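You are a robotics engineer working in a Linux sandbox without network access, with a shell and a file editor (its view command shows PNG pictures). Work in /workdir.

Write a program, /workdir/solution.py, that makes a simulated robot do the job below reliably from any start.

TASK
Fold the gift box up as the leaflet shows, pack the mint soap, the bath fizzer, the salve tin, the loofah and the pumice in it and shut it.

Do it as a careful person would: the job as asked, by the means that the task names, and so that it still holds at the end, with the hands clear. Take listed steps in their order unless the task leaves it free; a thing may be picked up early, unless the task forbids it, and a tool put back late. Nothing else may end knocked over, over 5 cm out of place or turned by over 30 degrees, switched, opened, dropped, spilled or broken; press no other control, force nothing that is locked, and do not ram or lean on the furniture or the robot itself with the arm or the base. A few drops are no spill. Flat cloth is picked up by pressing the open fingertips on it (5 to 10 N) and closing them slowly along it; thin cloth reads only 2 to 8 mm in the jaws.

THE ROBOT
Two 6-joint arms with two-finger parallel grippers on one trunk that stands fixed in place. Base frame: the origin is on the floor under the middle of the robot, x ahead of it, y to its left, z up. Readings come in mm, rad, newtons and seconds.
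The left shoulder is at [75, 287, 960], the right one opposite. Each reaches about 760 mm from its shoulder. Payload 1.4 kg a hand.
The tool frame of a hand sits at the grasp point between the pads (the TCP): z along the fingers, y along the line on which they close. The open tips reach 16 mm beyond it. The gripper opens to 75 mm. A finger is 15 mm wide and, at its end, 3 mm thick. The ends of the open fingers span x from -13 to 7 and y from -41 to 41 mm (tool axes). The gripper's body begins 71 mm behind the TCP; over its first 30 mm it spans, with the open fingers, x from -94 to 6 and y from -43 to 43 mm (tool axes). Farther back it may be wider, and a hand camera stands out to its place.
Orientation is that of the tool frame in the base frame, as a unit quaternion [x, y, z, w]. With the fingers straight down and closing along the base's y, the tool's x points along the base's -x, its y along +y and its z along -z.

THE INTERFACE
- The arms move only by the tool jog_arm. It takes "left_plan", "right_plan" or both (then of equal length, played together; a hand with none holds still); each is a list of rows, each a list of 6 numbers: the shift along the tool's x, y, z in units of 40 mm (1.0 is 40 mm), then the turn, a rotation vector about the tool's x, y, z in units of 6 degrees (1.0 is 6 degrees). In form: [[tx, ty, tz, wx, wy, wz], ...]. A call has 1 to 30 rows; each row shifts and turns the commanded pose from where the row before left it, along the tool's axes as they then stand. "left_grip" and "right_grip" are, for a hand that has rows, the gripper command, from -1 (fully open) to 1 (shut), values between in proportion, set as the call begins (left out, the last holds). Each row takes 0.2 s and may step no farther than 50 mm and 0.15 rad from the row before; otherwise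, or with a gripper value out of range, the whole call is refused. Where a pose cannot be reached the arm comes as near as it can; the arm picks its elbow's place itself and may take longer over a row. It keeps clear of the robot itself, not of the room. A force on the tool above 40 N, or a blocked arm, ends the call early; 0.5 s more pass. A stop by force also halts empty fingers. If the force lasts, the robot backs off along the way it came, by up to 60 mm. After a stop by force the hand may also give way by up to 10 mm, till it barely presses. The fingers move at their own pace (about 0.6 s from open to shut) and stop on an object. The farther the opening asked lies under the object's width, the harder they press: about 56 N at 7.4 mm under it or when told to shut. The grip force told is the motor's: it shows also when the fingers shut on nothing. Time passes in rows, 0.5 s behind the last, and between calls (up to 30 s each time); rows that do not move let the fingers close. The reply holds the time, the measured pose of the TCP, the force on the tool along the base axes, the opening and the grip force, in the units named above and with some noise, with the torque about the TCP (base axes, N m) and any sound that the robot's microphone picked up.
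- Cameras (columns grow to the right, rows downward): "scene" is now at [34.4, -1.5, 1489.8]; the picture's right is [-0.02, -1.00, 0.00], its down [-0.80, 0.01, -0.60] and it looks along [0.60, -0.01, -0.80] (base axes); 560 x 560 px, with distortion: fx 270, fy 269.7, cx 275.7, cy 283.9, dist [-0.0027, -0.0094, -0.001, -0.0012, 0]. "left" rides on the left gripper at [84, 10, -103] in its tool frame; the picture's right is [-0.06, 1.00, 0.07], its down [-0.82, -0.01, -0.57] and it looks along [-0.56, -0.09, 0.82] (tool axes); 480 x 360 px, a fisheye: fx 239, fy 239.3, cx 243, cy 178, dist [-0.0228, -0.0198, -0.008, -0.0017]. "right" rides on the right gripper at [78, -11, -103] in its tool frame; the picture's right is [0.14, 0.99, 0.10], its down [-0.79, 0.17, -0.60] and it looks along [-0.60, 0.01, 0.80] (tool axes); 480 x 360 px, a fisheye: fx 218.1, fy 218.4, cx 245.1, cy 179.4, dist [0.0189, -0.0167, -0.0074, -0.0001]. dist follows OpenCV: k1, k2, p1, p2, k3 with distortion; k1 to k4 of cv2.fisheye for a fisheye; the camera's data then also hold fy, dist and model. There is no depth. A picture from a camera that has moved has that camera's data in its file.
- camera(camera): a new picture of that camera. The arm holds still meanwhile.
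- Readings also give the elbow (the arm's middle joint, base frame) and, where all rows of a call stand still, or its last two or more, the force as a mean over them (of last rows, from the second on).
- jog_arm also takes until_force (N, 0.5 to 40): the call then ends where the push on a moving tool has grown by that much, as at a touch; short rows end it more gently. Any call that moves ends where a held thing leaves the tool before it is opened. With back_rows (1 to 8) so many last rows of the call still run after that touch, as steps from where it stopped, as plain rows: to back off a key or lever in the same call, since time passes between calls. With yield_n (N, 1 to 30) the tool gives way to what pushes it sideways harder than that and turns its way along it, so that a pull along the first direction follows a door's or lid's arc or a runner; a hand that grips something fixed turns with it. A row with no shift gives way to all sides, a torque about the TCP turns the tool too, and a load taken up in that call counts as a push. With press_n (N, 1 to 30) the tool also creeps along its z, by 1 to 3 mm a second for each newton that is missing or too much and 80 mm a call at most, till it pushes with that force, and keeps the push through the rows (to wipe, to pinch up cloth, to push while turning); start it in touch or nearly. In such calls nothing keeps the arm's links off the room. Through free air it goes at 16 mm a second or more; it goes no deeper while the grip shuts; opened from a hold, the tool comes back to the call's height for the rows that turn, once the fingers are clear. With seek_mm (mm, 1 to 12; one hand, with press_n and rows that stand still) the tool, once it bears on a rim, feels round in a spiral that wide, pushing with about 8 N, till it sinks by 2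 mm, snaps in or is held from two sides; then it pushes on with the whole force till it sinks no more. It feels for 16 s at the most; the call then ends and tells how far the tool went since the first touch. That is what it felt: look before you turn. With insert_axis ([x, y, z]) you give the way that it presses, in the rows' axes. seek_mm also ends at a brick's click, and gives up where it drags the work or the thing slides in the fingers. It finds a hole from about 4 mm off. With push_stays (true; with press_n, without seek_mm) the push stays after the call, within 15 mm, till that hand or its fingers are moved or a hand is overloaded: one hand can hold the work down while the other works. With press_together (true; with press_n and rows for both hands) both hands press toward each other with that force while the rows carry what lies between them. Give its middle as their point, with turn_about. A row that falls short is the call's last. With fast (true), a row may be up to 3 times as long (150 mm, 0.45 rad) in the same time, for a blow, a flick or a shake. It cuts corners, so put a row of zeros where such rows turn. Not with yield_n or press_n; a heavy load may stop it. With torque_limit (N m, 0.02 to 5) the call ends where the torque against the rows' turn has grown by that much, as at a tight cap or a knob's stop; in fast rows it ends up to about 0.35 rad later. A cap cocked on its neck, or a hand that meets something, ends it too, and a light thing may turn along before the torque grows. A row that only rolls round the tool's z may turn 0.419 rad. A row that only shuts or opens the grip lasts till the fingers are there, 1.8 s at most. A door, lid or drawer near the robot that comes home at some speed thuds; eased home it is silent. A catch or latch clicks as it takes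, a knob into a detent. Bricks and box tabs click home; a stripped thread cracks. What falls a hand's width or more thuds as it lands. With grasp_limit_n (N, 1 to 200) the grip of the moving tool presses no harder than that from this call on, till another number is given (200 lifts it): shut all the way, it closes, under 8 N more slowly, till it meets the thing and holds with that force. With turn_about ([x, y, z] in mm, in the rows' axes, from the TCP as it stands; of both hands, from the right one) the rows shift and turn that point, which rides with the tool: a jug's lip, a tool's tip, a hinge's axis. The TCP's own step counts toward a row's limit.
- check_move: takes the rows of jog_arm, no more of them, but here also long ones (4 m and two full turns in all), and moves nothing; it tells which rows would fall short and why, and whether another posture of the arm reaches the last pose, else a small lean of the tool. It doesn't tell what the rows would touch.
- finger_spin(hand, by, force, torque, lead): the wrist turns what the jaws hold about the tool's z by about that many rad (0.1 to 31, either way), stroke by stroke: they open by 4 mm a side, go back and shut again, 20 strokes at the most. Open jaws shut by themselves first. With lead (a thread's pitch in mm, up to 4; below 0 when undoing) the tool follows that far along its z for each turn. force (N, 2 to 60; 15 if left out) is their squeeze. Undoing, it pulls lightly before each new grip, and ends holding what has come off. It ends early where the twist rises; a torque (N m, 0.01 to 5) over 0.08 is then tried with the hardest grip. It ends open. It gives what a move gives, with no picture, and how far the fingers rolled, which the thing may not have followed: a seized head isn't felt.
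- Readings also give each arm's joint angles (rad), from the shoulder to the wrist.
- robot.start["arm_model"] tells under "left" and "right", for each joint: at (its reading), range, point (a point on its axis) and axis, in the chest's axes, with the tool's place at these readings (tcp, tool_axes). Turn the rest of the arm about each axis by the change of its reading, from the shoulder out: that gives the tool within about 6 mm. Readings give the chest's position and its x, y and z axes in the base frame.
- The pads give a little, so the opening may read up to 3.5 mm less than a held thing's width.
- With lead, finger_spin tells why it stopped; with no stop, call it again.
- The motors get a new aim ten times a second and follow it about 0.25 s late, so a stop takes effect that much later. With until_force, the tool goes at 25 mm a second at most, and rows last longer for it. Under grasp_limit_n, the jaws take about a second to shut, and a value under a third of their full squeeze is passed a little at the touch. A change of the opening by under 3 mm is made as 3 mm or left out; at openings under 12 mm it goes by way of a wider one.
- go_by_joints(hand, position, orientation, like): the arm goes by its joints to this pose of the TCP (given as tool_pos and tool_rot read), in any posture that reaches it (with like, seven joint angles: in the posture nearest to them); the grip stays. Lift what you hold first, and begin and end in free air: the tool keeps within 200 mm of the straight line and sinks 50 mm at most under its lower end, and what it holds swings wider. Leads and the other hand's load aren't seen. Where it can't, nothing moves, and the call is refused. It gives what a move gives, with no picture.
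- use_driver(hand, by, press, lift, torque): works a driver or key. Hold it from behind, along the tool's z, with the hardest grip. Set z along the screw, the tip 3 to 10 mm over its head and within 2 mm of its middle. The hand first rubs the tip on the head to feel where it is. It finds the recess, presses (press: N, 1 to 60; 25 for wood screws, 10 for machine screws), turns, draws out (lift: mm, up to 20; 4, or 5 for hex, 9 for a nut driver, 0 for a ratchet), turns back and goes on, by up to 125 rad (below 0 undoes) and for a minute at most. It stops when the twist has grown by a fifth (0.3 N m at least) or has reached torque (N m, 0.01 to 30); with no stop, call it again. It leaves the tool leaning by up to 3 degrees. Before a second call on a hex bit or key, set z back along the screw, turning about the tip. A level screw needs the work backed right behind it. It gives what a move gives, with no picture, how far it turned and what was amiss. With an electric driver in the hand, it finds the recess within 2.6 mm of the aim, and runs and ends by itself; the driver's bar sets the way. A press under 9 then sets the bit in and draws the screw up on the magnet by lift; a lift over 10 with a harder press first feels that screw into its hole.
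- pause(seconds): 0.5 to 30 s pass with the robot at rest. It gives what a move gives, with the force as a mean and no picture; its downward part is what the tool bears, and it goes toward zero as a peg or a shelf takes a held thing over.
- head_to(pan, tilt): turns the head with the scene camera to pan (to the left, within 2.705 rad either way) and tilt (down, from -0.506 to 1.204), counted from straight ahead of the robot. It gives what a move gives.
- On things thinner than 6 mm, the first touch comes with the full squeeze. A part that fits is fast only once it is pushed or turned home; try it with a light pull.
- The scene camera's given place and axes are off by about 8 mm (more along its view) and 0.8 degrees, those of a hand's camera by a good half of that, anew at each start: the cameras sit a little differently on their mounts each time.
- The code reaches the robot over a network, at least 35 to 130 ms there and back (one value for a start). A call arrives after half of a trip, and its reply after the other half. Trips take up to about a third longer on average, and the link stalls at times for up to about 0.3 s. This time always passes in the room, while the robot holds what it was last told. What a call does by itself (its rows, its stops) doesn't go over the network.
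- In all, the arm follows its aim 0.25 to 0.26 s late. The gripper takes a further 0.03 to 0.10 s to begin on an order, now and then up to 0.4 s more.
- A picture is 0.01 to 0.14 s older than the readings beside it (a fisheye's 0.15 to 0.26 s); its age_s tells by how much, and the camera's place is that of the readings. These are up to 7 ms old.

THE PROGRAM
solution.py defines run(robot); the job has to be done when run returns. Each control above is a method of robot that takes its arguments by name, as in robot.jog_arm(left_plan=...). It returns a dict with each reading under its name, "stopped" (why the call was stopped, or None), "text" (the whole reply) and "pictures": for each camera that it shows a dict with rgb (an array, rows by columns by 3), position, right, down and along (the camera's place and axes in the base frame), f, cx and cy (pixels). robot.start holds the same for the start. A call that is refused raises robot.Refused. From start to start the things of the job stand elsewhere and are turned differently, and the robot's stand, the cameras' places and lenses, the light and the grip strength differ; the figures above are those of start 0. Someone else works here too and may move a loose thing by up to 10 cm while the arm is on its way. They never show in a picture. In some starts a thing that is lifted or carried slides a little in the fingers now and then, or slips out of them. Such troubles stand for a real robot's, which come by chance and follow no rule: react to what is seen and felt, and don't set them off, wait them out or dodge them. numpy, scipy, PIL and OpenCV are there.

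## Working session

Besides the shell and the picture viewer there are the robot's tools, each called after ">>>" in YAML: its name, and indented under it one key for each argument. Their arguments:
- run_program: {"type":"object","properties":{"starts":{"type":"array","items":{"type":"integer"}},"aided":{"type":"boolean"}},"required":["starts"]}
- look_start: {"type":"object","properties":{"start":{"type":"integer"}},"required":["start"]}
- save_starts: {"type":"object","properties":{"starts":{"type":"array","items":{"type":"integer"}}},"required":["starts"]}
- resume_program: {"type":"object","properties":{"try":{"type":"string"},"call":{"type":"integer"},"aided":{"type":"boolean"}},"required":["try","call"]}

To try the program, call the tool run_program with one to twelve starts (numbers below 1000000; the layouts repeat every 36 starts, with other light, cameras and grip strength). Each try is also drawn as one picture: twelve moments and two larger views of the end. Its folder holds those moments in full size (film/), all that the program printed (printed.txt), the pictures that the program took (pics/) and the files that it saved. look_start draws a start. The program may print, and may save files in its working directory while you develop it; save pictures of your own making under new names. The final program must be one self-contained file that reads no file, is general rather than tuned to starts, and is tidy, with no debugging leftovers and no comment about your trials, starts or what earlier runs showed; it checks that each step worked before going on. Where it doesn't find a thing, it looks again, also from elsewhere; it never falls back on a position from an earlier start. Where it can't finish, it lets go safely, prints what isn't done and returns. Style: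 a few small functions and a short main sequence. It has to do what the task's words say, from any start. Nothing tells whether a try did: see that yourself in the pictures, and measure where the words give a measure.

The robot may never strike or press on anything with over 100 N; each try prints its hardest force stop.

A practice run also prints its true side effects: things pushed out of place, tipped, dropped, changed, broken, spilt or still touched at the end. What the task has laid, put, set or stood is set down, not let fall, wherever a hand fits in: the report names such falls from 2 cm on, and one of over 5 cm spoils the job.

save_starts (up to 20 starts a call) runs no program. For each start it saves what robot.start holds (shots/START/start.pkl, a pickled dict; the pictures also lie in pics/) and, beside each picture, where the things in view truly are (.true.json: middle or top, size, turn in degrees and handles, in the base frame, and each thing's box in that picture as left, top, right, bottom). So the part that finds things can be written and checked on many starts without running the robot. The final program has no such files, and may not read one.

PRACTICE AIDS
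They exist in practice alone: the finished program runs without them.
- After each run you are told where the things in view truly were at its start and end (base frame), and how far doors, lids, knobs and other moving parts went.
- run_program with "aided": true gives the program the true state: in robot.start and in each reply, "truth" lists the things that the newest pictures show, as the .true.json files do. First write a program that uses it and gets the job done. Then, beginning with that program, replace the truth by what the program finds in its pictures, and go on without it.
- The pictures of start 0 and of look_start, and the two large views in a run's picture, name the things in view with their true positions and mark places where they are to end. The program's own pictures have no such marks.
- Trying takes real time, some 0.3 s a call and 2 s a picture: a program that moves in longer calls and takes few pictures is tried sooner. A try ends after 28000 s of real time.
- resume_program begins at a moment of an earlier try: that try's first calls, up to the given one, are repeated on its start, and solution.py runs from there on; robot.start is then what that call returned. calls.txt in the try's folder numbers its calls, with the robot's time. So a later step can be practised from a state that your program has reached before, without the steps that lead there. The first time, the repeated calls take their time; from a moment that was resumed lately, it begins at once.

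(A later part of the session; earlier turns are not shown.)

```bash
cd /workdir && cat dev/L dev/T dev/ed.py; grep -n "force on\|40 N\|!!" runs/09[4-7]_*/log.txt | cut -c1-220 | head -30
```

```text
#!/usr/bin/env python3
import sys,glob,re
for d in sorted(glob.glob('/workdir/runs/*'))[-int(sys.argv[1]):]:
    s=open(d+'/log.txt').read(); s=re.sub(r' +',' ',s).replace('[ ','[').replace('left','L').replace('right','R').replace('; the commanded pose is now the measured one','')
    if len(sys.argv)<3:
        s=re.sub(r'!! (\d+) row \d+ \(. hand\): the held thing L the tool; the comman\w*',r'!\1',s); s=re.sub(r'hand out of reach, approached as far as the arm can row \d+ \(row \d+:','OOR',s); s=re.sub(r' \w[fb]e=-[\d/-]+','',s)
        s=re.sub(r'\n\d+ (lift|scoop|bend) \w (-?\d+ )?\w+ > (\w+=[\d/]+) (?=\n)',r' \3',s); s=re.sub(r'\n\d+ carry \w+ (\[[-\d ]+\]) >( \w+=[89]\d(/9\d)?)* (?=\n)',r' \1',s); s=re.sub(r' \d+x\d+ y\d+ s[\d.]+| y\d+','',s)
        s=re.sub(r'\n\d+ take . \[[-\d ]+\] lean\d+ (\w+) \[-?\d -?\d \d+\] put \[[-\d ]+\] \[-?\d -?\d -\d\]',r'\1',s); s=re.sub(r'\n\d+ tuck . \w+ \d+ > (\w+=[789]\d)(/\d+)? (?=\n| \[)',r' \1',s); s=s.replace('\n== mark','==')
    print('#####',d.split('/')[-1],s)
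#!/usr/bin/env python3
import sys,pickle,glob,numpy as np
r=sys.argv[1].split('_'); T=pickle.load(open(glob.glob('/workdir/runs/%03d_start%s/trace.pkl'%(int(r[0]),r[1]))[0],'rb'))
A=lambda k:''.join(w[0] for w in k.split()) if ' ' in k else k
I=lambda v:','.join('%.0f'%x for x in np.round(v)+0.0)
last={}; lb=''
for e in T:
    ch={k:v for k,v in e['folds'].items() if abs(v-last.get(k,0))>1.5}; last.update(ch)
    if any(int(a.split('-')[0])<=e['n']<=int(a.split('-')[-1]) for a in sys.argv[2:]):
        b=' '.join(e['box'].split())
        print(e['n'],e['h'][0],I(e['aim']),'d',I(e['pos']-e['aim']),'F',I(e['F']),'w%.0f'%e['w'],' '.join('%s=%.0f'%(A(k),v) for k,v in ch.items()),b if b[:-2]!=lb[:-2] else ''); lb=b or lb
def sub(f,a,b,n=1):
    s=open(f'/workdir/dev/{f}.py').read(); assert a in s,(f,a); open(f'/workdir/dev/{f}.py','w').write(s.replace(a,b) if n==0 else s.replace(a,b,n))
def cut(f,a,b,new):
    s=open(f'/workdir/dev/{f}.py').read(); i=s.index(a); j=s.index(b,i) if b else len(s); open(f'/workdir/dev/{f}.py','w').write(s[:i]+new+s[j:])
runs/094_start34/log.txt:30:568 bend L lw   !! 581 left hand out of reach, approached as far as the arm can row 13 (row 13: joint 4 at its end (1 is at the shoulder); sho   !! 585 left hand out of reach, approached as fa
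runs/094_start34/log.txt:35:677 lift L flap   !! 678 left hand out of reach, approached as far as the arm can row 16 (row 16: joint 4 at its end (1 is at the shoulder); sho > flap=24 
runs/094_start34/log.txt:46:882 shut L   !! 898  row 4 (right hand): the held thing left the tool; the commande 
runs/094_start4/log.txt:44:793 shut L   !! 801  row 1 (right hand): the held thing left the tool; the commande   !! 808  row 8 (left hand): the force on the tool passed its limit at 4 
runs/094_start4/log.txt:46:817 shut L   !! 833  row 3 (left hand): the force on the tool passed its limit at 4 
runs/094_start4/log.txt:48:842 shut L   !! 859  row 4 (right hand): the held thing left the tool; the commande <s#136:44> <r#135:59> > back=91/63 lid=53/41 flap=-8/73 rbe=108/101 
runs/094_start6/log.txt:38:731 take right [-220 -183    9] 53x35 y80 s0.89 lean10 pumi [-3 -3 10] y84 <r#127:1>   !! 748  row 1 (right hand): the held thing left the tool; the commande 
runs/094_start6/log.txt:41:800 take left [-126 -337    9] 51x51 y89 s0.79 lean38 bath [ 1 15 11] y168 put [ 31 -48]  [-16   5  -3] y47   !! 834 left hand out of reach, approached as far as the arm can row 15 (row 15: the
runs/094_start6/log.txt:44:RECOVER the box is not where it w   !! 886 right hand out of reach, approached as far as the arm can row 4 (row 4: the arm would meet the other arm; short by 3.0 m  
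runs/094_start6/log.txt:46:908 shut L   !! 926  row 4 (right hand): the held thing left the tool; the commande > back=88/93 lid=94/85 flap=86/71 lbe=89/85 
runs/096_start2/log.txt:8:118 lift L rs   !! 127  row 6 (left hand): the force on the tool passed its limit at 4 
runs/096_start2/log.txt:20:335 roll R 33   !! 355  row 1 (right hand): the held thing left the tool; the commande ~~ 370 click, click > front=90 top=95/81 inner=85/99 lfe=90 
runs/096_start2/log.txt:42:773 shut L   !! 789  row 4 (right hand): the held thing left the tool; the commande > back=83/88 lid=95/91 flap=85 ls=92 lbe=90/99 rs=90 
runs/096_start34/log.txt:29:545 bend L rw   !! 554  row 13 (left hand): the arm was blocked (forearm on the robot' 
runs/096_start34/log.txt:31:561 bend L rw   !! 569  row 13 (left hand): the arm was blocked (forearm on the robot' 
runs/096_start34/log.txt:33:576 bend L 10 rw   !! 585  row 13 (left hand): the force on the tool passed its limit at  
runs/096_start34/log.txt:55:968 shut L   !! 985  row 4 (right hand): the held thing left the tool; the commande > back=88 lid=95/89 flap=85 
runs/096_start8/log.txt:20:356 roll R 22   !! 376  row 1 (right hand): the held thing left the tool; the commande   !! 377  row 2 (right hand): the held thing left the tool; the commande ~~ 387 click, click > front=90 to
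runs/097_start10/log.txt:9:137 lift L rs   !! 146  row 6 (left hand): the force on the tool passed its limit at 4 
runs/097_start10/log.txt:41:762 shut L   !! 779  row 4 (right hand): the held thing left the tool; the commande > back=88 lid=94 flap=85 
runs/097_start13/log.txt:44:796 shut L   !! 813  row 3 (right hand): the held thing left the tool; the commande > back=88 lid=94 flap=86 rbe=90/100 
runs/097_start15/log.txt:7:103 lift R rs   !! 114  row 4 (right hand): the force on the tool passed its limit at  
runs/097_start15/log.txt:9:121 lift R rs   !! 131  row 1 (right hand): the force on the tool passed its limit at  
runs/097_start15/log.txt:47:879 shut L <r#143:57>   !! 900  row 4 (right hand): the held thing left the tool; the commande > back=88 lid=94 flap=85 rbe=84/95 
```

```bash
cd /workdir && cat dev/vis.py
```

```text
CARD = 3.0
EDGE_NOISE = 1.5
PLAY = [0.15, 0.12, 0.12, 0.3, 0.3, 0.3]


def mirrored(half):
    return list(half) + [(u, -v) for u, v in reversed(half)]


def box_panels():
    """name: (parent, a point of the hinge, its axis, outline), all on the flat blank.

    The box's frame has its origin on the table under the middle of the floor,
    u from the front wall to the lid, v to the left and w up.
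    """
    panels = {
        "floor": (None, None, None, mirrored([(-76.5, 96.5), (76.5, 96.5)])),
        "front": ("floor", (-76.5, 0), (0, 1), mirrored([(-126, 98), (-76.5, 98)])),
        "top": ("front", (-126, 0), (0, 1), mirrored([(-132.5, 94.5), (-126, 94.5)])),
        "inner": ("top", (-132.5, 0), (0, 1), mirrored(
            [(-178.6, 35), (-181.8, 37), (-181.8, 69), (-178.6, 71), (-178.6, 91), (-132.5, 94.5)])),
        "back": ("floor", (76.5, 0), (0, -1), mirrored([(76.5, 97), (126, 97)])),
        "lid": ("back", (126, 0), (0, -1), mirrored([(126, 91.5), (268.5, 91.5)])),
        "flap": ("lid", (268.5, 0), (0, -1), mirrored([(268.5, 87), (309, 75)])),
    }
    for name, s in SIDE.items():
        def on_side(points):
            return [(u, s * v) for u, v in points][::int(s)]
        panels[name + " side"] = ("floor", (0, 96.5 * s), (s, 0), on_side(
            [(-73.2, 96.5), (-73.2, 146), (73.2, 146), (73.2, 96.5)]))
        panels[name + " front ear"] = (name + " side", (-73.2, 0), (0, 1), on_side(
            [(-132, 100), (-132, 134), (-114, 144.3), (-73.2, 144.3), (-73.2, 100)]))
        panels[name + " back ear"] = (name + " side", (73.2, 0), (0, -1), on_side(
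            [(73.2, 99.5), (73.2, 144), (110, 144), (128.2, 133), (128.2, 99.5)]))
        panels[name + " wing"] = ("lid", (0, 91.5 * s), (s, 0), on_side(
            [(131, 91.5), (134, 102), (142, 112), (156, 123), (177, 132.3), (246, 132.3), (262, 91.5)]))
    return panels


PANELS = box_panels()
FOLDS = list(PANELS)[1:]


def panel_frames(folds):
    """For each panel the (R, t) that takes flat points to their places at these fold angles."""
    frames = {"floor": (np.eye(3), np.zeros(3))}
    for name, (parent, point, axis, _) in PANELS.items():
        if parent:
            R, t = frames[parent]
            hinge, own = vec(*point, CARD / 2), turn(vec(*axis, 0), folds.get(name, 0.0))
            frames[name] = (R @ own, R @ (hinge - own @ hinge) + t)
    return frames


def rim_samples(spacing=7.0):
    """Points along the panels' outlines: panel index, place and direction."""
    samples = []
    for index, (_, _, _, outline) in enumerate(PANELS.values()):
        for a, b in zip(outline, outline[1:] + outline[:1]):
            a, b = vec(*a, CARD / 2), vec(*b, CARD / 2)
            count = int(np.linalg.norm(b - a) / spacing)
            for k in range(count):
                samples.append((index, a + (b - a) * (k + 0.5) / count, unit(b - a)))
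    return [np.array(column) for column in zip(*samples)]


RIM_PANEL, RIM_POINT, RIM_ALONG = rim_samples()


def disc(radius):
    return cv2.getStructuringElement(cv2.MORPH_ELLIPSE, (2 * radius + 1, 2 * radius + 1))


def finger_edges(opening):
    """For each finger, points on its four edges in the tool's frame."""
    z = np.arange(16.0, -60, -6)
    thickness = np.interp(-z, (-16, 8, 28, 48), (3, 5.5, 14, 23))
    finger = np.concatenate([np.c_[x, opening / 2 + y, z] for x in (6 + 0 * z, z - 21) for y in (0 * z, thickness)])
    return np.array([finger, finger * (1, -1, 1)])


class View:
    """One picture with its lens; mount is the camera's given place on its hand, or else in the base frame."""

    def __init__(self, name, picture, tool=None, opening=0):
        self.name, self.lens = name, picture
        self.rgb = picture["rgb"].astype(np.float32)
        R = Rot.from_matrix(np.array([picture[k] for k in ("right", "down", "along")]).T).as_matrix()
        self.mount = (R, vec(*picture["position"]))
        self.hidden = np.zeros(self.rgb.shape[:2], np.uint8)
        if tool:
            self.mount = (tool[1].T @ R, tool[1].T @ (self.mount[1] - tool[0]))
            self.joints = joints_for(name, *tool)
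            for finger in finger_edges(opening):
                corners = self.pixels((finger - self.mount[1]) @ self.mount[0]).astype(np.int32)
                cv2.fillConvexPoly(self.hidden, cv2.convexHull(corners), 1)
            self.hidden = cv2.dilate(self.hidden, disc(6))

    def pixels(self, X):
        """Pixels of points that are given in the camera's axes."""
        lens, d = self.lens, self.lens["dist"]
        if lens["model"] == "fisheye":
            radius = np.hypot(X[..., 0], X[..., 1]) + 1e-9
            angle = np.arctan2(radius, X[..., 2])
            t = np.minimum(angle, 1.25) ** 2
            scale = angle * (1 + t * (d[0] + t * (d[1] + t * (d[2] + t * d[3])))) / radius
            x, y = X[..., 0] * scale, X[..., 1] * scale
        else:
            depth = np.maximum(X[..., 2], 1.0)
            a, b = X[..., 0] / depth, X[..., 1] / depth
            r = np.minimum(a * a + b * b, 3.0)
            scale = 1 + r * (d[0] + r * (d[1] + r * d[4]))
            x = a * scale + 2 * d[2] * a * b + d[3] * (r + 2 * a * a)
            y = b * scale + d[2] * (r + 2 * b * b) + 2 * d[3] * a * b
        return np.stack([lens["f"] * x + lens["cx"], lens["fy"] * y + lens["cy"]], -1)


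def sample(image, pixels):
    flat = pixels.reshape(len(pixels), -1, 2).astype(np.float32)
    values = cv2.remap(image, flat[..., 0], flat[..., 1], cv2.INTER_LINEAR)
    return values.reshape(pixels.shape[:-1] + image.shape[2:])


def placed(folds, panel, points):
    frames = list(panel_frames(folds).values())
    R, t = np.array([f[0] for f in frames]), np.array([f[1] for f in frames])
    return np.einsum("nij,nj->ni", R[panel], points) + t[panel]


def silhouette(view, R, t, folds):
    """The rim points on the box's outline in a picture, where R and t take box points to the camera."""
    height, width = view.rgb.shape[:2]
    mask = np.zeros((2 * height, 2 * width), np.uint8)
    for (_, _, _, outline), (Rp, tp) in zip(PANELS.values(), panel_frames(folds).values()):
        ring = np.array([np.linspace(vec(*a, CARD / 2), vec(*b, CARD / 2), 8)
                         for a, b in zip(outline, outline[1:] + outline[:1])]).reshape(-1, 3)
        cv2.fillPoly(mask, [np.round(2 * view.pixels((ring @ Rp.T + tp) @ R.T + t)).astype(np.int32)], 255)

    middle, further = (view.pixels(placed(folds, RIM_PANEL, points) @ R.T + t) for points in (RIM_POINT, RIM_POINT + RIM_ALONG))
    length = np.linalg.norm(further - middle, axis=1, keepdims=True) + 1e-9
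    normal, steps = (further - middle)[:, ::-1] * vec(1, -1) / length, vec(1.5, 3, 5)[:, None]
    ahead, behind = (sample(mask, 2 * (middle[:, None] + s * steps * normal[:, None])) > 127 for s in (1, -1))
    normal *= np.where(ahead.all(1), -1, 1)[:, None]
    keep = (ahead.all(1) & ~behind.any(1)) | (behind.all(1) & ~ahead.any(1))
    keep &= (length[:, 0] > 0.12) & (middle > 4).all(1) & (middle < vec(width - 5, height - 5)).all(1)
    keep &= sample(view.hidden, middle[None])[0] == 0
    return RIM_PANEL[keep], RIM_POINT[keep], normal[keep]


def hue_of(colours):
    """The hue from red (0) to yellow (1), and where there is light or colour enough to tell it."""
    red, green, blue = np.moveaxis(colours, -1, 0)
    chroma = abs(red - np.minimum(green, blue))
    return (green - blue) / (chroma + 5), (chroma > 14) | (red > 190)


def edge_offsets(view, pixels, normal, reach):
    """How far along each normal the card's edge lies in the picture, how clear it is, and whether no finger hides it.

    In light and in shade the card is less yellow than the wood; the whole change of colour then places the edge exactly.
    """
    window = 2 * int(3 + reach / 4)
    steps = np.arange(-2 * reach - window, 2 * reach + window + 1) / 2
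    across = normal[:, ::-1] * vec(1, -1)
    line = pixels[:, None] + steps[:, None] * normal[:, None]
    colours = np.mean([sample(view.rgb, line + k * across[:, None]) for k in range(-3, 4)], 0)
    hue, lit = hue_of(colours)
    card, wood = max(np.percentile(hue[:, :window], 40), -0.05), np.percentile(hue[:, -window:], 60)
    contrast = np.interp(wood - card, (0.08, 0.36, 1.0), (0.08, 0.36, 0.66))
    cardlike = np.where(lit, np.clip(1 - (hue - card) / contrast, 0.15, 0.85), 0.5)
    before, after = (sliding_window_view(cardlike, window, 1)[:, part].mean(-1) for part in (slice(-window - 1), slice(window + 1, None)))
    score = np.minimum(before - 0.5, 0.5 - after) + (before - after) / 2
    best = np.argmax(score * (1 - 0.3 * (steps[window:-window] / reach) ** 2), 1)
    rows, at = np.arange(len(best)), best + window
    near = colours[rows[:, None], at[:, None] + np.arange(-5, 6)]
    change = (np.diff(near, axis=1) ** 2).sum(-1) ** 2 + 1e-6
    fine = change @ np.arange(-2.25, 2.3, 0.5) / change.sum(1)
    return steps[at] + fine, np.clip(3 * score[rows, best] - 0.5, 0, 1), lit[:, len(steps) // 2 + vec(-6, 0, 6).astype(int)].all(1)


def fit_outline(view, model, start, reaches):
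    """Fit model(z) -> (R, t, folds) to the box's outline, where z is standard normal beforehand.

    Gives z, what the picture tells about it (an information matrix) and the share of the outline that was met.
    """
    z = start.copy()
    for reach in reaches:
        panel, points, normal = silhouette(view, *model(z))
        if len(points) < 12:
            return z, None, 0.0

        def shown(values):
            R, t, folds = model(values)
            return view.pixels(placed(folds, panel, points) @ R.T + t)

        pixels = shown(z)
        offsets, clear, lit = edge_offsets(view, pixels, normal, reach)
        J = np.array([((shown(z + d) - pixels) * normal).sum(1) / 0.01 for d in 0.01 * np.eye(len(z))]).T
        change = np.zeros(len(z))
        for scale in reach * vec(1.5, 0.9, 0.6, 0.45, 0.3, 0.3):
            weight = clear / (1 + ((offsets - J @ change) / scale) ** 2) ** 2 / ((0.3 * reach) ** 2 + EDGE_NOISE ** 2)
            information = J.T @ (J * weight[:, None])
            change = np.linalg.solve(information + np.eye(len(z)), J.T @ (weight * offsets) - z)
        z = z + change
    met = (clear > 0.3) & (np.abs(offsets - J @ change) < (2.6 if view.name in SIDE else 1.6))
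    return z, information, met.sum() / max((lit | met).sum(), 0.6 * len(met), 12)


def nudged(R, t, x):
    """A frame shifted by x[:3] (mm) and turned by x[3:6] (degrees) in its own axes."""
    return R @ Rot.from_rotvec(np.radians(x[3:6])).as_matrix(), t + R @ x[:3]


def fingertip(view, guess):
    """The pixel of the point of the dark finger near a guess, or None against a dark ground."""
    grid = np.stack(np.meshgrid(np.arange(-26, 26, 0.25), np.arange(-26, 30, 0.25)), -1) + guess
    red = sample(view.rgb[..., 0], grid)
    bright, dark = np.percentile(red[:100], 30), np.percentile(red, 4)
    if bright < 2.5 * dark + 20:
        return None
    _, labels, stats, _ = cv2.connectedComponentsWithStats((red < (bright + dark) / 2).astype(np.uint8))
    finger = 1 + np.argmax(stats[1:, 4])
    top = stats[finger, 1]
    if top == 0 or top + stats[finger, 3] < len(red):
        return None
    columns = np.nonzero(labels[top:top + 8] == finger)[1]
    return vec(grid[0, columns, 0].mean(), grid[top, 0, 1])


class Belief:
    """A Kalman filter over the box's place and folds and the errors of the arms and cameras."""

    def __init__(self):
        spreads = {"box": [15, 15, 8, 3], "scene mount": [5, 5, 12, 0.7, 0.7, 0.7]}
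        for hand in SIDE:
            spreads[hand + " joints"] = [0.7, 1, 1.3, 4, 1.8, 3.2]
            spreads[hand + " play"] = PLAY
            spreads[hand + " foot"] = [2.5, 3, 2]
            spreads[hand + " mount"] = [2.6, 2.6, 7, 0.4, 0.4, 0.4]
        spreads.update({name: [0.0] for name in FOLDS})
        ends = np.cumsum([len(s) for s in spreads.values()])
        self.at = {name: np.arange(end - len(s), end) for (name, s), end in zip(spreads.items(), ends)}
        self.mean = np.zeros(ends[-1])
        self.cov = np.diag(np.concatenate(list(spreads.values())) ** 2.0)
        for hand in SIDE:
            self.tie_foot(hand)

    def tie_foot(self, hand):
        """An arm reads truest in the middle of its working space: there its shift makes up for its joints' errors."""
        middle, mix = vec(310, 245 * SIDE[hand], 840), np.eye(len(self.mean))
        moved, _ = pose_for(hand, joints_for(hand, middle, DOWN) + np.radians(np.eye(6)))
        mix[np.ix_(self.at[hand + " foot"], self.at[hand + " joints"])] = (middle - moved).T
        self.cov = mix @ self.cov @ mix.T

    def get(self, name, x=None):
        return (self.mean if x is None else x)[self.at[name]]

    def reset(self, name, value, spread):
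        at = self.at[name]
        self.mean[at], self.cov[at], self.cov[:, at] = value, 0, 0
        self.cov[at, at] = np.square(spread)

    def expect(self, folds):
        """Take the likely (angle, spread) of some panels."""
        for name, (angle, spread) in folds.items():
            self.reset(name, angle, spread)

    def loosen(self, name, spread):
        self.cov[self.at[name], self.at[name]] += np.square(spread)

    def folds(self, x=None):
        return {name: self.get(name, x)[0] for name in FOLDS}

    def box(self, x=None):
        place = self.get("box", x)
        return turn("z", place[3]), place[:3]

    def joint_error(self, hand, x=None):
        return np.radians(self.get(hand + " joints", x) + self.get(hand + " play", x))

    def tool(self, hand, q, x=None):
        """Where the tool truly is at these joint readings."""
        p, R = pose_for(hand, q + self.joint_error(hand, x))
        return p + self.get(hand + " foot", x), R

    def joints(self, hand, p, R):
        """The joint readings at which the tool truly has a pose."""
        return joints_for(hand, p - self.get(hand + " foot"), R) - self.joint_error(hand)

    def margins(self, hand, p, R):
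        """What is left at a pose to each joint's limit and to full stretch (degrees), and to the plate (mm)."""
        q = self.joints(hand, p, R)
        angles = np.concatenate([q - JOINT_RANGE[:, 0], JOINT_RANGE[:, 1] - q, q[..., 2:3] - 0.5], -1)
        return np.concatenate([np.degrees(angles), off_plate(hand, p, R)], -1)

    def slack(self, hand, p, R):
        return self.margins(hand, p, R).min(-1)

    def camera(self, view, x=None):
        """Where the camera truly was for a picture."""
        R, p = nudged(*view.mount, self.get(view.name + " mount", x))
        if view.name not in SIDE:
            return R, p
        tool_p, tool_R = self.tool(view.name, view.joints, x)
        return tool_R @ R, tool_p + tool_R @ p

    def observe(self, predict, seen, noise):
        """Take in a measurement that predict(x) foretells, unless it is far off."""
        expected = predict(self.mean)
        H = np.array([(predict(self.mean + d) - expected) / 1e-3 for d in 1e-3 * np.eye(len(self.mean))]).T
        inverse = np.linalg.inv(H @ self.cov @ H.T + noise ** 2 * np.eye(len(H)))
        if (seen - expected) @ inverse @ (seen - expected) > 25:
            return False
        gain = self.cov @ H.T @ inverse
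        self.mean, self.cov = self.mean + gain @ (seen - expected), self.cov - gain @ H @ self.cov
        return True

    def see_fingers(self, view, opening):
        """Place the hand's camera by the two fingertips in its picture."""
        tips = np.array([[6.0, s * (opening / 2 + 1.6), 16.0] for s in (-1, 1)])

        def predict(x):
            R, p = nudged(*view.mount, self.get(view.name + " mount", x))
            return view.pixels((tips - p) @ R).ravel()

        found = [fingertip(view, guess) for guess in predict(self.mean).reshape(2, 2)]
        return all(tip is not None for tip in found) and self.observe(predict, np.ravel(found), 0.8)

    def see_box(self, view, enough=0.5):
        """Match the box to a picture; tells the share of its outline that was met."""
        used = np.concatenate([at for name, at in self.at.items()
                               if name == "box" or name in FOLDS or name.startswith(view.name)])
        sizes, axes = np.linalg.eigh(self.cov[np.ix_(used, used)])
        basis = self.cov[:, used] @ axes[:, sizes > 1e-5] / np.sqrt(sizes[sizes > 1e-5])

        def model(z):
            x = self.mean + basis @ z
            (camera_R, camera_p), (box_R, box_p) = self.camera(view, x), self.box(x)
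            return camera_R.T @ box_R, camera_R.T @ (box_p - camera_p), self.folds(x)

        count = basis.shape[1]
        starts = [np.zeros(count)] * 2 + list(np.random.default_rng(0).normal(size=(8, count)))
        best = (None, None, 0.0)
        for k, start in enumerate(starts):
            fit = fit_outline(view, model, start, (20, 13, 8, 5, 3, 3) if k else (8, 5, 3, 3))
            best = fit if fit[2] > best[2] + 0.01 else best
            if best[2] > 0.95 - 0.03 * k:
                break
        z, information, share = best
        if share >= enough:
            gained = np.eye(count) - np.linalg.inv(information + np.eye(count))
            self.mean, self.cov = self.mean + basis @ z, self.cov - basis @ gained @ basis.T
        return share
```

```bash
cd /workdir && cat dev/find.py
```

```text
CELL = 4.0
MAP = np.stack(np.meshgrid(np.arange(100, 920, CELL), np.arange(-560, 800, CELL), indexing="ij"), -1)
BOARD = np.array(mirrored([(-120, 85), (120, 85)]), float)


def from_above(belief, view, places, height):
    """A picture's colours at (x, y) places of a level plane."""
    R, p = belief.camera(view)
    return sample(view.rgb, view.pixels((np.insert(places, 2, height, -1) - p) @ R))


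def slopes(image, blur=1.0):
    smooth = cv2.GaussianBlur(image.astype(np.float32), (0, 0), blur)
    return np.array(np.gradient(smooth, axis=(0, 1)))


def drawn(outlines, shape, middle, heading):
    """A mask of outlines (mm) that are turned by a heading and laid about a cell."""
    mask = np.zeros(shape, np.uint8)
    for outline in outlines:
        cells = outline @ turn("z", heading)[:2, :2].T / CELL + middle
        cv2.fillPoly(mask, [np.round(16 * cells[:, ::-1]).astype(np.int32)], 1, shift=4)
    return mask


def best_match(image, outlines, headings, allowed=True):
    """The x, y and heading at which outlines best enclose something bright on the map, and how well (up to 1)."""
    seen = slopes(image)
    seen /= np.linalg.norm(seen, axis=0) + 0.01 * (image.mean() + 25)
    best = (None, -1.0)
    for heading in headings:
        shape = slopes(drawn(outlines, (181, 181), 90, heading))
        score = sum(cv2.filter2D(a, -1, b, borderType=cv2.BORDER_CONSTANT) for a, b in zip(seen, shape))
        score *= allowed / np.linalg.norm(shape, axis=0).sum()
        cell = np.unravel_index(score.argmax(), score.shape)
        if score[cell] > best[1]:
            best = (vec(*MAP[cell], heading), score[cell])
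    return best


def box_outlines(belief, view):
    """What the box's panels hide of the table from a camera, in the box's frame."""
    box_R, box_p = belief.box()
    eye = box_R.T @ (belief.camera(view)[1] - box_p)
    outlines = []
    for (_, _, _, outline), (R, t) in zip(PANELS.values(), panel_frames(belief.folds()).values()):
        rays = np.insert(vec(*outline), 2, CARD, 1) @ R.T + t - eye
        outlines.append((eye - rays * eye[2] / rays[:, 2:])[:, :2])
    return outlines


def find_box(belief, view, folds, lost):
    """Match the box with such folds to a scene picture, near its last place or else farther off.

    Gives the share of the outline that was met and the belief that goes with it.
    """
    near = deepcopy(belief)
    near.expect(folds)
    near.loosen("box", (12, 12, 0, 3))
    far, share = deepcopy(near), near.see_box(view)
    if share > 0.8:
        return share, near
    x, y, height, heading = far.get("box")
    colours, (sweep, reach) = from_above(far, view, MAP, height), (180, 450) if lost else (60, 160)
    (x, y, heading), _ = best_match(colours[..., 2] - 0.4 * colours[..., 1], box_outlines(far, view),
                                    heading + np.arange(-sweep, sweep, 3), np.linalg.norm(MAP - (x, y), axis=-1) < reach)
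    far.mean[far.at["box"]] = x, y, height, heading
    return max((share, near), (far.see_box(view) - 0.05, far), key=lambda match: match[0])


def ear_clearness(belief, view, name, angles):
    """How clearly a picture shows the cut top edge of an ear at each of some angles."""
    (camera_R, camera_p), (box_R, box_p) = belief.camera(view), belief.box()
    contrast = np.linalg.norm(slopes(np.log(view.rgb[..., 1] + 30), 0.7), axis=0).clip(max=0.12)
    edge = np.linspace((85, 144, CARD / 2), (112, 144, CARD / 2), 12) * (*np.sign(PANELS[name][3][0]), 1)
    edges = np.array([edge @ R.T + t for R, t in (panel_frames({**belief.folds(), name: angle})[name] for angle in angles)])
    return sample(contrast, view.pixels((edges @ box_R.T + box_p - camera_p) @ camera_R)).mean(1)


def ear_angle(belief, views, name, likely):
    """An ear's angle; a tucked ear is no part of the box's outline, so it is found by its own edge."""
    angles = np.arange(-24, 106, 2)
    clearness = sum(ear_clearness(belief, view, name, angles) for view in views)
    return angles[np.argmax(clearness * np.where(abs(angles - likely) < 16, 1.15, 1))]


def bare_wood(colours, box):
    """Masks of the table's bare wood and of the things on it; the wood is known by its colour round the box."""
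    near, red = cv2.dilate(box, disc(4)), colours[..., 0]
    around = (cv2.dilate(box, disc(12)) > near) & (red > 0.6 * np.median(red[box > 0]))
    warmth = cv2.GaussianBlur(np.log((red + 30) / (colours[..., 2] + 30)), (0, 0), 1)
    usual, bright = np.median(warmth[around]), np.median(red[around])
    sharp = np.linalg.norm(slopes(np.log(colours + 30), 0.8), axis=0).max(-1) > 0.05
    other = (warmth < usual - 0.05 - 0.35 * abs(usual)) | (red < 0.45 * bright) | sharp
    other = cv2.morphologyEx(other.astype(np.uint8) & (1 - near), cv2.MORPH_CLOSE, disc(4))
    _, regions, stats, _ = cv2.connectedComponentsWithStats(other)
    things = other & (stats[regions, cv2.CC_STAT_AREA] > 400)
    wood = cv2.morphologyEx((1 - things) & (red > 0.7 * bright) & (1 - near), cv2.MORPH_OPEN, disc(4))
    _, regions = cv2.connectedComponents(wood | near)
    return wood & (regions == np.median(regions[box > 0])), things


def hull(mask):
    return cv2.fillConvexPoly(0 * mask, cv2.convexHull(cv2.findNonZero(mask)), 1)


class Table:
    """What a scene picture tells of the room round the box: the table's top, the things on it and the treats' board."""

    def __init__(self, belief, view):
        x, y, height, heading = belief.get("box")
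        colours = from_above(belief, view, MAP, height)
        box = self.mask(box_outlines(belief, view), (x, y, heading))
        wood, things = bare_wood(colours, box)
        self.board = None
        self.find_board(belief, view)
        things &= (cv2.erode(hull(wood), disc(4)) > 0) | (MAP[..., 0] > 450)
        things = cv2.morphologyEx(things, cv2.MORPH_OPEN, disc(2)) | self.mask([BOARD], self.board)
        top = hull(wood | self.mask([vec(*PANELS["floor"][3])], (x, y, heading)))
        self.inside, self.clear = (CELL * cv2.distanceTransform(a, cv2.DIST_L2, 5) for a in (top, 1 - things))

    def find_board(self, belief, view):
        """The board is the dark oblong under the treats, or near where it last lay."""
        level = belief.get("box")[2] + BOARD_HEIGHT
        if self.board is None:
            treats = spot_treats(belief, view, vec(420, -60, level), 380, 2)[:TREAT_COUNT]
            self.board = np.median([treat.place for treat in treats], 0)
        near = np.linalg.norm(MAP - self.board[:2], axis=-1) < 115
        self.board, _ = best_match(255 - from_above(belief, view, MAP, level)[..., 0], [BOARD], range(0, 180, 3), near)

    @staticmethod
    def mask(outlines, place):
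        return drawn(outlines, MAP.shape[:2], (vec(*place[:2]) - MAP[0, 0]) / CELL, place[2])

    @staticmethod
    def least(image, points, stations):
        """The lowest value of a map under points of the box, for each station (x, y, heading) of the box."""
        R, p = station_frames(stations, 0)
        cells = np.round(((points @ np.swapaxes(R, 1, 2) + p[:, None])[..., :2] - MAP[0, 0]) / CELL).astype(int)
        cells = np.clip(cells, 0, np.array(image.shape) - 1)
        return image[cells[..., 0], cells[..., 1]].min(1)


def station_frames(stations, height):
    R = Rot.from_rotvec(np.radians(stations[:, 2:]) * vec(0, 0, 1)).as_matrix()
    return R, np.insert(stations[:, :2], 2, height, 1)


TREAT_COUNT = 5
TREAT_HEIGHT, BOARD_HEIGHT = 22.0, 9.0
TREAT_SHAPES = [(0, size, size) for size in (41, 44, 47, 51, 55)]
TREAT_SHAPES += [(heading, *size) for heading in range(0, 180, 10) for size in ((53, 35), (58, 38), (63, 42))]


class Treat:
    """A round or oblong thing; place is the middle of its underside."""

    def __init__(self, place, heading, length, width, score=1.0):
        self.place, self.heading, self.length, self.width, self.score = vec(*place), heading, length, width, score

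    def room(self, points):
        """How far points lie beside it."""
        d = (points - self.place) @ turn("z", self.heading)
        return np.hypot(np.maximum(abs(d[..., 0]) - (self.length - self.width) / 2, 0), d[..., 1]) - self.width / 2


def edge_field(image, faint):
    """The directions of an image's edges as complex numbers of doubled angle, so that light and dark do not matter."""
    down, across = slopes(image, 0.8)
    slope = np.atleast_3d(down + 1j * across)
    return (slope ** 2).sum(-1) / ((abs(slope) ** 2).sum(-1) + faint ** 2)


def treat_outline(heading, length, width):
    angles, squareness = np.arange(0, 360, 10), 1 if length == width else 0.72
    ring = np.c_[cos(angles), sin(angles)]
    return (np.sign(ring) * abs(ring) ** squareness * (length / 2, width / 2)) @ turn("z", heading)[:2, :2].T


def rim_field(points, cell):
    """The edge field of the hull of points."""
    half = int(48 / cell)
    corners = np.round(4 * (points[:, ::-1] / cell + half) + 1.5).astype(np.int32)
    mask = cv2.fillConvexPoly(np.zeros((8 * half + 4,) * 2, np.float32), cv2.convexHull(corners), 1)
    rim = edge_field(cv2.resize(mask, None, fx=0.25, fy=0.25, interpolation=cv2.INTER_AREA), 1)
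    return rim / abs(rim).sum()


def stands_out(belief, view, treat):
    """The share of a treat's surroundings that differs from it in colour."""
    ring = treat_outline(treat.heading, treat.length, treat.width)
    inside, outside = np.log(30 + from_above(belief, view, treat.place[:2] + vec(0.6 * ring, 1.3 * ring), treat.place[2] + TREAT_HEIGHT))
    return np.mean(abs(outside - np.median(inside, 0)).max(1) > 0.1)


def spot_treats(belief, view, middle, reach, cell=1.5):
    """The treats that a picture shows within reach of a point of the level they lie on, the clearest first."""
    steps = np.arange(-reach - 44, reach + 44, cell)
    grid = np.stack(np.meshgrid(steps, steps, indexing="ij"), -1) + middle[:2]
    edges = edge_field(np.log(from_above(belief, view, grid, middle[2] + TREAT_HEIGHT / 2) + 30), 0.012 * cell)
    ray = middle - belief.camera(view)[1]
    slant, scores = -0.4 * TREAT_HEIGHT * ray[:2] / ray[2], []
    for shape in TREAT_SHAPES:
        ring = treat_outline(*shape)
        rim = (rim_field(ring + slant, cell) + rim_field(np.r_[ring + slant, ring - slant], cell)) / 2
        scores.append(cv2.filter2D(edges.real, -1, rim.real) + cv2.filter2D(edges.imag, -1, rim.imag))
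    best, shapes, treats = np.max(scores, 0), np.argmax(scores, 0), []
    best[abs(grid - middle[:2]).max(-1) > reach] = 0
    while best.max() > 0.35:
        at = np.unravel_index(best.argmax(), best.shape)
        treats.append(Treat((*grid[at], middle[2]), *TREAT_SHAPES[shapes[at]]))
        treats[-1].score = best[at] * stands_out(belief, view, treats[-1])
        best[np.linalg.norm(grid - grid[at], axis=-1) < 36] = 0
    return sorted(treats, key=lambda treat: -treat.score)
```

```bash
cd /workdir && dev/T 96_2 108-113 122-128; echo; dev/T 97_10 127-131 141-147; echo; dev/T 97_15 108-115 126-132; grep -h "hardest" -r runs/09[67]_*/ 2>/dev/null | head; ls runs/097_start15; sed -n '125,128p' runs/096_start2/calls.txt | cut -c1-300
```

```text
108 l 0,-85,3 d -2,-2,0 F 1,-1,25 w75  [ 0 -1 -1] 0.5
109 l 0,-85,3 d -1,-1,0 F -4,-1,24 w68  [ 0 -2 -1] 0.5
110 l 0,-73,3 d -2,-5,-1 F -2,0,24 w59 rs=44 
111 l 0,-73,3 d -1,-5,0 F -1,-1,8 w74 rs=18 [ 0 -1 -1] 0.5
112 l 0,-73,73 d -2,-1,-4 F -1,0,-1 w75  
123 l 0,-70,26 d 1,-1,2 F 0,1,2 w75  [ 0 -2 -1] 0.7
124 l 0,-70,26 d -1,0,1 F -2,1,1 w75  
125 l 0,-70,3 d 0,-3,-1 F -1,2,26 w75  
126 l 0,-70,3 d 0,-3,-1 F 1,1,25 w69  [ 0 -3 -1] 0.7

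127 l 0,-85,3 d 1,-2,1 F -2,2,24 w75  [-3 -2 -1] -0.0
128 l 0,-85,3 d 2,-2,0 F -2,1,26 w68  [-3 -4 -1] -0.0
129 l 0,-73,3 d 1,-5,0 F 2,-2,20 w61 rs=47 
130 l 0,-73,3 d 2,-5,0 F 0,-1,6 w74 rs=19 
131 l 0,-73,73 d 0,-2,-3 F 5,-2,-2 w75  
142 l 0,-69,27 d 1,0,2 F -2,0,1 w75  [-2 -2 -1] -0.1
143 l 0,-69,27 d -1,0,0 F 0,-1,0 w75  
144 l 0,-69,3 d 0,-3,0 F 0,-1,26 w75  
145 l 0,-69,3 d 0,-3,0 F -2,1,23 w69  [-1 -4 -1] -0.1

108 r 0,-70,27 d 3,-1,4 F -2,-1,2 w75  [ 0 -1 -1] 0.1
109 r 0,-70,27 d -1,0,1 F 0,0,1 w75  
110 r 0,-70,27 d -2,0,-2 F -2,-1,0 w75  
111 r 0,-70,27 d 1,1,-1 F 3,2,-1 w75  
112 r 0,-70,27 d 1,1,-1 F 0,-1,0 w75  
113 r 0,-70,27 d 0,0,-1 F 3,3,-2 w75  
126 r 0,-70,27 d 1,0,2 F -1,0,1 w75  
127 r 0,-70,27 d -1,0,0 F -1,-1,0 w75  
128 r 0,-70,3 d -4,-4,-3 F 2,1,22 w75  
129 r 0,-70,3 d -3,-5,-2 F 1,1,23 w71  [ 0 -2 -1] 0.1
130 r 0,-70,3 d -1,-2,-2 F 0,-1,24 w56 rs=68 [ 1 0 -1] 0.1
calls.txt
film
film.png
log.pkl
log.txt
marks.pkl
pics
printed.txt
solution.py
trace.pkl
125 181.4 s jog_arm
126 182.7 s jog_arm
127 185.0 s jog_arm
128 186.0 s jog_arm
```

```bash
cd /workdir && cat dev/dry.py /tmp/m.py /tmp/t3.py dev/off.py
```

```text
exec(open('/workdir/dev/off.py').read())
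import time
LEAF={5:(75,82,207,58),6:(55,55,166,38),7:(8,50,133,45),8:(130,40,234,48),12:(70,56,191,56),20:(72,54,180,48),22:(105,62,208,73),23:(110,72,232,70),24:(50,42,156,35),25:(70,42,195,40),26:(150,50,253,55),27:(85,52,203,60),31:(75,68,185,62),32:(75,80,187,55)}
def layout(s):
    st,T=shot(s); v=View('scene',st['pictures']['scene']); b=T['gift box']; rig=Rig(Fake()); B=rig.belief
    B.reset('box',(*b['centre'],(b['yaw']+240)%360-150),1); t=rig.table=Table(B,v)
    top=(t.inside>0).astype(np.uint8); top[MAP[...,0]>560]=0
    pts=np.argwhere(top>0); near=np.array([(pts[pts[:,1]==c,0].min(),c) for c in range(130,235) if (pts[:,1]==c).any()]); k=np.polyfit(near[:,1],near[:,0],1)
    I,J=np.indices(top.shape); top=((I>np.polyval(k,J))&(MAP[...,0]>195)).astype(np.uint8)
    top=cv2.fillConvexPoly(top,cv2.convexHull(cv2.findNonZero(top|t.mask(box_outlines(B,v),station_now(rig)[0]))),1)
    tb=T.get('treats board'); t.board=vec(*tb['centre'][:2],tb['yaw']+90*(tb['size'][0]<tb['size'][1])) if tb else t.board; th=t.mask([BOARD],t.board)
    th=cv2.dilate(th,disc(1)); c0,r0,c1,r1=LEAF.get(s,(60,30,250,30)); a,bb=vec(888-3.5*r0,700-3.5*c0),vec(888-3.5*r1,700-3.5*c1)
    th|=t.mask([np.array([a,bb,bb+(300,0),a+(300,0)])],(0,0,0))
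    t.inside,t.clear=(CELL*cv2.distanceTransform(a,cv2.DIST_L2,5) for a in (top,1-th)); return rig
OUT=[]
def carry(rig,hand,side,grip,station):
    rig.belief.mean[rig.belief.at['box']]=np.insert(station,2,rig.belief.get('box')[2]); OUT.append('[%d %d %d]'%tuple(station))
def perform(rig,name,steps,front):
    sc=make_room(rig,steps,front); a=rig.belief.folds()[name]; f=steps[0][0].func.__name__
    OUT.append(('' if sc.max()>=ENOUGH else '??%.0f'%sc.max())+f[:2]+''.join(w[0] for w in name.split()))
    new={'lift_edge':30,'scoop_up':65,'lock_tabs':81,'bend_over':72 if name=='flap' else 88,'tuck_ear':88,'tip_over':20,'roll_front':90,'shut_lid':90}[f]; rig.belief.reset(name,new,0)
    if f=='roll_front': rig.belief.reset('top',81,0); rig.belief.reset('inner',99,0)
def dry(s):
    real=sorted(glob.glob(f'/workdir/runs/*_start{s}/trace.pkl')); real=[r for r in real if r>'/workdir/runs/091' and logs(r.split('/')[-2].replace('start',''))[0]['n']<9]
    if real:
        r=real[-1].split('/')[-2].replace('start',''); rig=load(r,next(iter(pickle.load(open(rundir(r)+'/marks.pkl','rb'))))); rig.table=Table(rig.belief,view_of(logs(r)[7]))
    else: rig=layout(s)
    OUT[:]=[str(s),'[%d %d %d]'%tuple(station_now(rig)[0])]; t=time.time()
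    try:
        for st in STAGES: fold(rig,st)
    except Unfinished: OUT.append('**'+st.task.split()[-1])
    return ' '.join(OUT)+' %.0fs'%(time.time()-t)
if __name__=='__main__':
    from multiprocessing import Pool
    with Pool(2) as p: R=p.map(dry,[int(a) for a in sys.argv[1:]] or range(36),1)
    open('/tmp/dry.txt','w').write('\n'.join(R))
    for r in R:
        w=r.split(); bad=[x for x in w if x[:2] in('**','??')]; first=9
        if bad or first<8 or len(R)<8: print(r if len(R)<8 else ' '.join(w[:4]+bad))
    print('carries',[r.count('[')-1 for r in R],'time',max(int(r.split()[-1][:-1]) for r in R))
exec(open('/workdir/dev/dry.py').read().split("if __name__")[0])
def draw(rig,v):
    im=from_above(rig.belief,v,MAP,rig.belief.get('box')[2])[...,::-1].astype(np.uint8).copy(); im=cv2.resize(im,None,fx=2,fy=2)
    for m,c in ((rig.table.inside>0,(0,160,0)),(rig.table.clear==0,(0,0,255))):
        cs,_=cv2.findContours(cv2.resize(m.astype(np.uint8),None,fx=2,fy=2),cv2.RETR_LIST,1); cv2.drawContours(im,cs,-1,c,1)
    for x in range(200,700,100):
        for y in range(-200,600,100): cv2.circle(im,(int((y+560)/2),int((x-100)/2)),3 if (x,y)==(300,0) else 1,(255,0,0),-1)
    return im[::-1,::-1][60:,:520].copy()
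r9=load('93_9','27'); v9=view_of(logs('93_9')[7]); r9.table=Table(r9.belief,v9)
r5=layout(5); v5=View('scene',shot(5)[0]['pictures']['scene'])
cv2.imwrite('/tmp/a.png',np.hstack([draw(r9,v9),draw(r5,v5)]))
exec(open('/tmp/t.py').read().split("st=STATIONS")[0])
def show(tag,st,m): print(tag,' '.join('%d:%d-%d/%d-%d'%(h,*np.c_[st[k].min(0),st[k].max(0)][:2].ravel()) for h in np.unique(st[:,2]) if (k:=m&(st[:,2]==h)).any()),flush=True)
if sys.argv[1]=='9':
    st=np.array(list(product(range(240,521,12),range(20,480,19),range(-180,180,10))),float); st=st[room_at(rig,st,-20)>2]
    W=ear_ways('right back ear'); l=np.array([leeway(rig,w,st) for w in W]); show('9',st,l.max(0)>4); print([(W[k].keywords['hand'],W[k].keywords['yaw'],k%11,int(n)) for k,n in enumerate((l>4).sum(1)) if n])
else:
    rig=load('97_5','378'); rig.belief.reset('front',20,0)
    st=np.array(list(product(range(240,521,10),range(120,420,10),range(-180,180,5))),float); rim=placed(rig.belief.folds(),RIM_PANEL[::3],RIM_POINT[::3])
    sd=rig.table.clear-CELL*cv2.distanceTransform((rig.table.clear==0).astype(np.uint8),cv2.DIST_L2,5); c=rig.table.least(sd,rim,st); st,c=st[c>-25],c[c>-25]
    W=roll_ways('front'); l=np.array([leeway(rig,w,st) for w in W]); 
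    for th in (0,-12,-24): show(f'5 clear>{th}',st,(l.max(0)>4)&(c>th)); k=np.argmax(l.max(0)*(c>th)); print('  ',st[k],l[:,k].max().round(),l[:,k].argmax(),rim[np.argmin([rig.table.least(sd,r[None],st[k:k+1])[0] for r in rim])])
import sys,pickle,json,glob,copy,os; sys.path.insert(0,'/workdir/dev')
for _f in ('kin','vis','find','rig','plan','job','pack','main'):
    if os.path.exists(f'/workdir/dev/{_f}.py'): exec(compile(open(f'/workdir/dev/{_f}.py').read(),f'/workdir/dev/{_f}.py','exec'))
np.set_printoptions(precision=1,suppress=True,linewidth=200)
from mont import mont
O=hand_turn
class Fake:
    def __init__(s):
        s.start=pickle.load(open('/workdir/shots/27/start.pkl','rb'))
def rundir(run): return glob.glob('/workdir/runs/%03d_start%s'%(int(str(run).split('_')[0]),(str(run)+'_*').split('_')[1]))[0]
def load(run,name):
    rig=Rig(Fake()); m=pickle.load(open(rundir(run)+'/marks.pkl','rb'))[name]
    m.pop('n');m.pop('T'); rig.belief.__dict__.update(m.pop('belief')); rig.aim={h:Aim(**a) for h,a in m.pop('aim').items()}
    t=m.pop('table'); rig.table=Table.__new__(Table); rig.table.__dict__.update({k:v.astype(float) for k,v in (t or {}).items()})
    rig.__dict__.update(m); return rig
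def logs(run): return pickle.load(open(rundir(run)+'/log.pkl','rb'))
def view_of(e): return View(e['name'],e['pic'],e['tool'],e['w'].get(e['name'],0))
ITEMS=('pumice','mint soap','loofah','salve tin','bath fizzer')
def shot(s,cam='scene'):
    st=pickle.load(open(f'/workdir/shots/{s}/start.pkl','rb'))
    tr=json.load(open(glob.glob(f'/workdir/shots/{s}/pics/*{cam}*.true.json')[0])); tr=tr if isinstance(tr,list) else tr.get('things',tr)
    return st,{t['name']:t for t in tr}
def draw_treats(B,v,mid,reach,found,cell=1.5):
    steps=np.arange(-reach-20,reach+20,cell); grid=np.stack(np.meshgrid(steps,steps,indexing='ij'),-1)+mid[:2]
    im=from_above(B,v,grid,mid[2]+11)[...,::-1].astype(np.uint8).copy()
    for t in found:
        c=((t.place[:2]-grid[0,0])/cell)[::-1].astype(int)
        cv2.ellipse(im,(int(c[0]),int(c[1])),(int(t.length/2/cell),int(t.width/2/cell)),90-t.heading,0,360,(0,0,255) if t.score>.5 else (255,0,0),1)
        cv2.putText(im,f'{t.score*100:.0f}',(int(c[0])-8,int(c[1])+4),0,0.4,(0,0,0),1)
    return im
```

```bash
cd /workdir && python3 /tmp/m.py; cat /tmp/t.py; cat runs/093_start9/log.txt | cut -c1-150 | tail -12
```

```text
exec(open('/workdir/dev/dry.py').read().split("if __name__")[0])
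def show(tag,st,m): print(tag,' '.join('%d:%d-%d/%d-%d'%(h,*np.c_[st[k].min(0),st[k].max(0)][:2].ravel()) for h in range(-40,111,10) if (k:=m&(st[:,2]==h)).any()))
def only(way,hand):
    class F:
        def __init__(s,r): s.r=r
        def __getattr__(s,k): return lambda h=None,*a,**kw: getattr(s.r,k)(h,*a,**kw) if h==hand else None
    return lambda r: way(F(r))
rig=load('93_9','27'); rig.table=Table(rig.belief,view_of(logs('93_9')[7]))
for n in FOLDS:
    if 'side' in n or 'ear' in n and n!='right back ear': rig.belief.reset(n,88,0)
st=STATIONS[room_at(rig,STATIONS,-20)>4]; rng=np.random.default_rng(0)
for hand in SIDE:
    for yaw in (0,25,50,85,-25):
        w=partial(tuck_ear,hand=hand,name='right back ear',angle=-14,yaw=yaw); l=leeway(rig,only(partial(w,held=spot(0,0)),hand),st); s2=st[l>8]
        if len(s2) and yaw in(0,50,-25):
            res=[]
            for _ in range(120):
                h=(rng.choice([-100,-50,-20,0,150,200]),rng.choice([-60,-30,0,30,60]),rng.integers(-9,10)*10,rng.integers(-1,5)*9,rng.integers(-4,5)*9)
                if np.hypot(*h[3:])<42: l=leeway(rig,partial(w,held=spot(*h)),s2[::max(1,len(s2)//150)]); res.append(((l>7).sum(),[int(x) for x in h],s2[::max(1,len(s2)//150)][l.argmax()].astype(int).tolist()))
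            print(hand,yaw,len(s2),[(int(a),b,c) for a,b,c in sorted(res)[::-1][:3]])
rig=layout(5)
for n in FOLDS:
    if 'side' in n or 'ear' in n: rig.belief.reset(n,88,0)
rig.belief.reset('front',20,0); st=STATIONS[room_at(rig,STATIONS,-72)>0]
for lean in (10,22,33,40):
    for hand,flip in SIDE.items():
        show(f'{hand}{lean}',st,leeway(rig,only(partial(roll_front,hand=hand,flip=flip,lean=lean,held=spot(0,0)),hand),st)>3)
146 scoop L 0 rs > rs=66 
165 bend L 0 ls > ls=88 lfe=-14 lbe=-15 
184 bend L 0 rs > rs=88 rfe=-14 rbe=-14 
204 tuck L lfe 75 > lfe=88/82 
227 tuck L lbe 25 > lbe=91/98 
250 carry ll [336 381  40] >  
267 carry ll [336 381  40] >  
285 carry ll [336 381  40] >  
303 carry ll [336 381  40] >  
320 tuck L rbe 50 ~~ 325 thud 
RECOVER the card gave way <s#56:6> <s#56:0> <s#56:3> <s#56:0> <s#56:3> <s#56:0> <s#56:3> <s#56:0> <s#57:2> <s#57:0> <s#57:1> <s#57:0> <s#57:2> <s#57:0
END the box is not to be seen 
```

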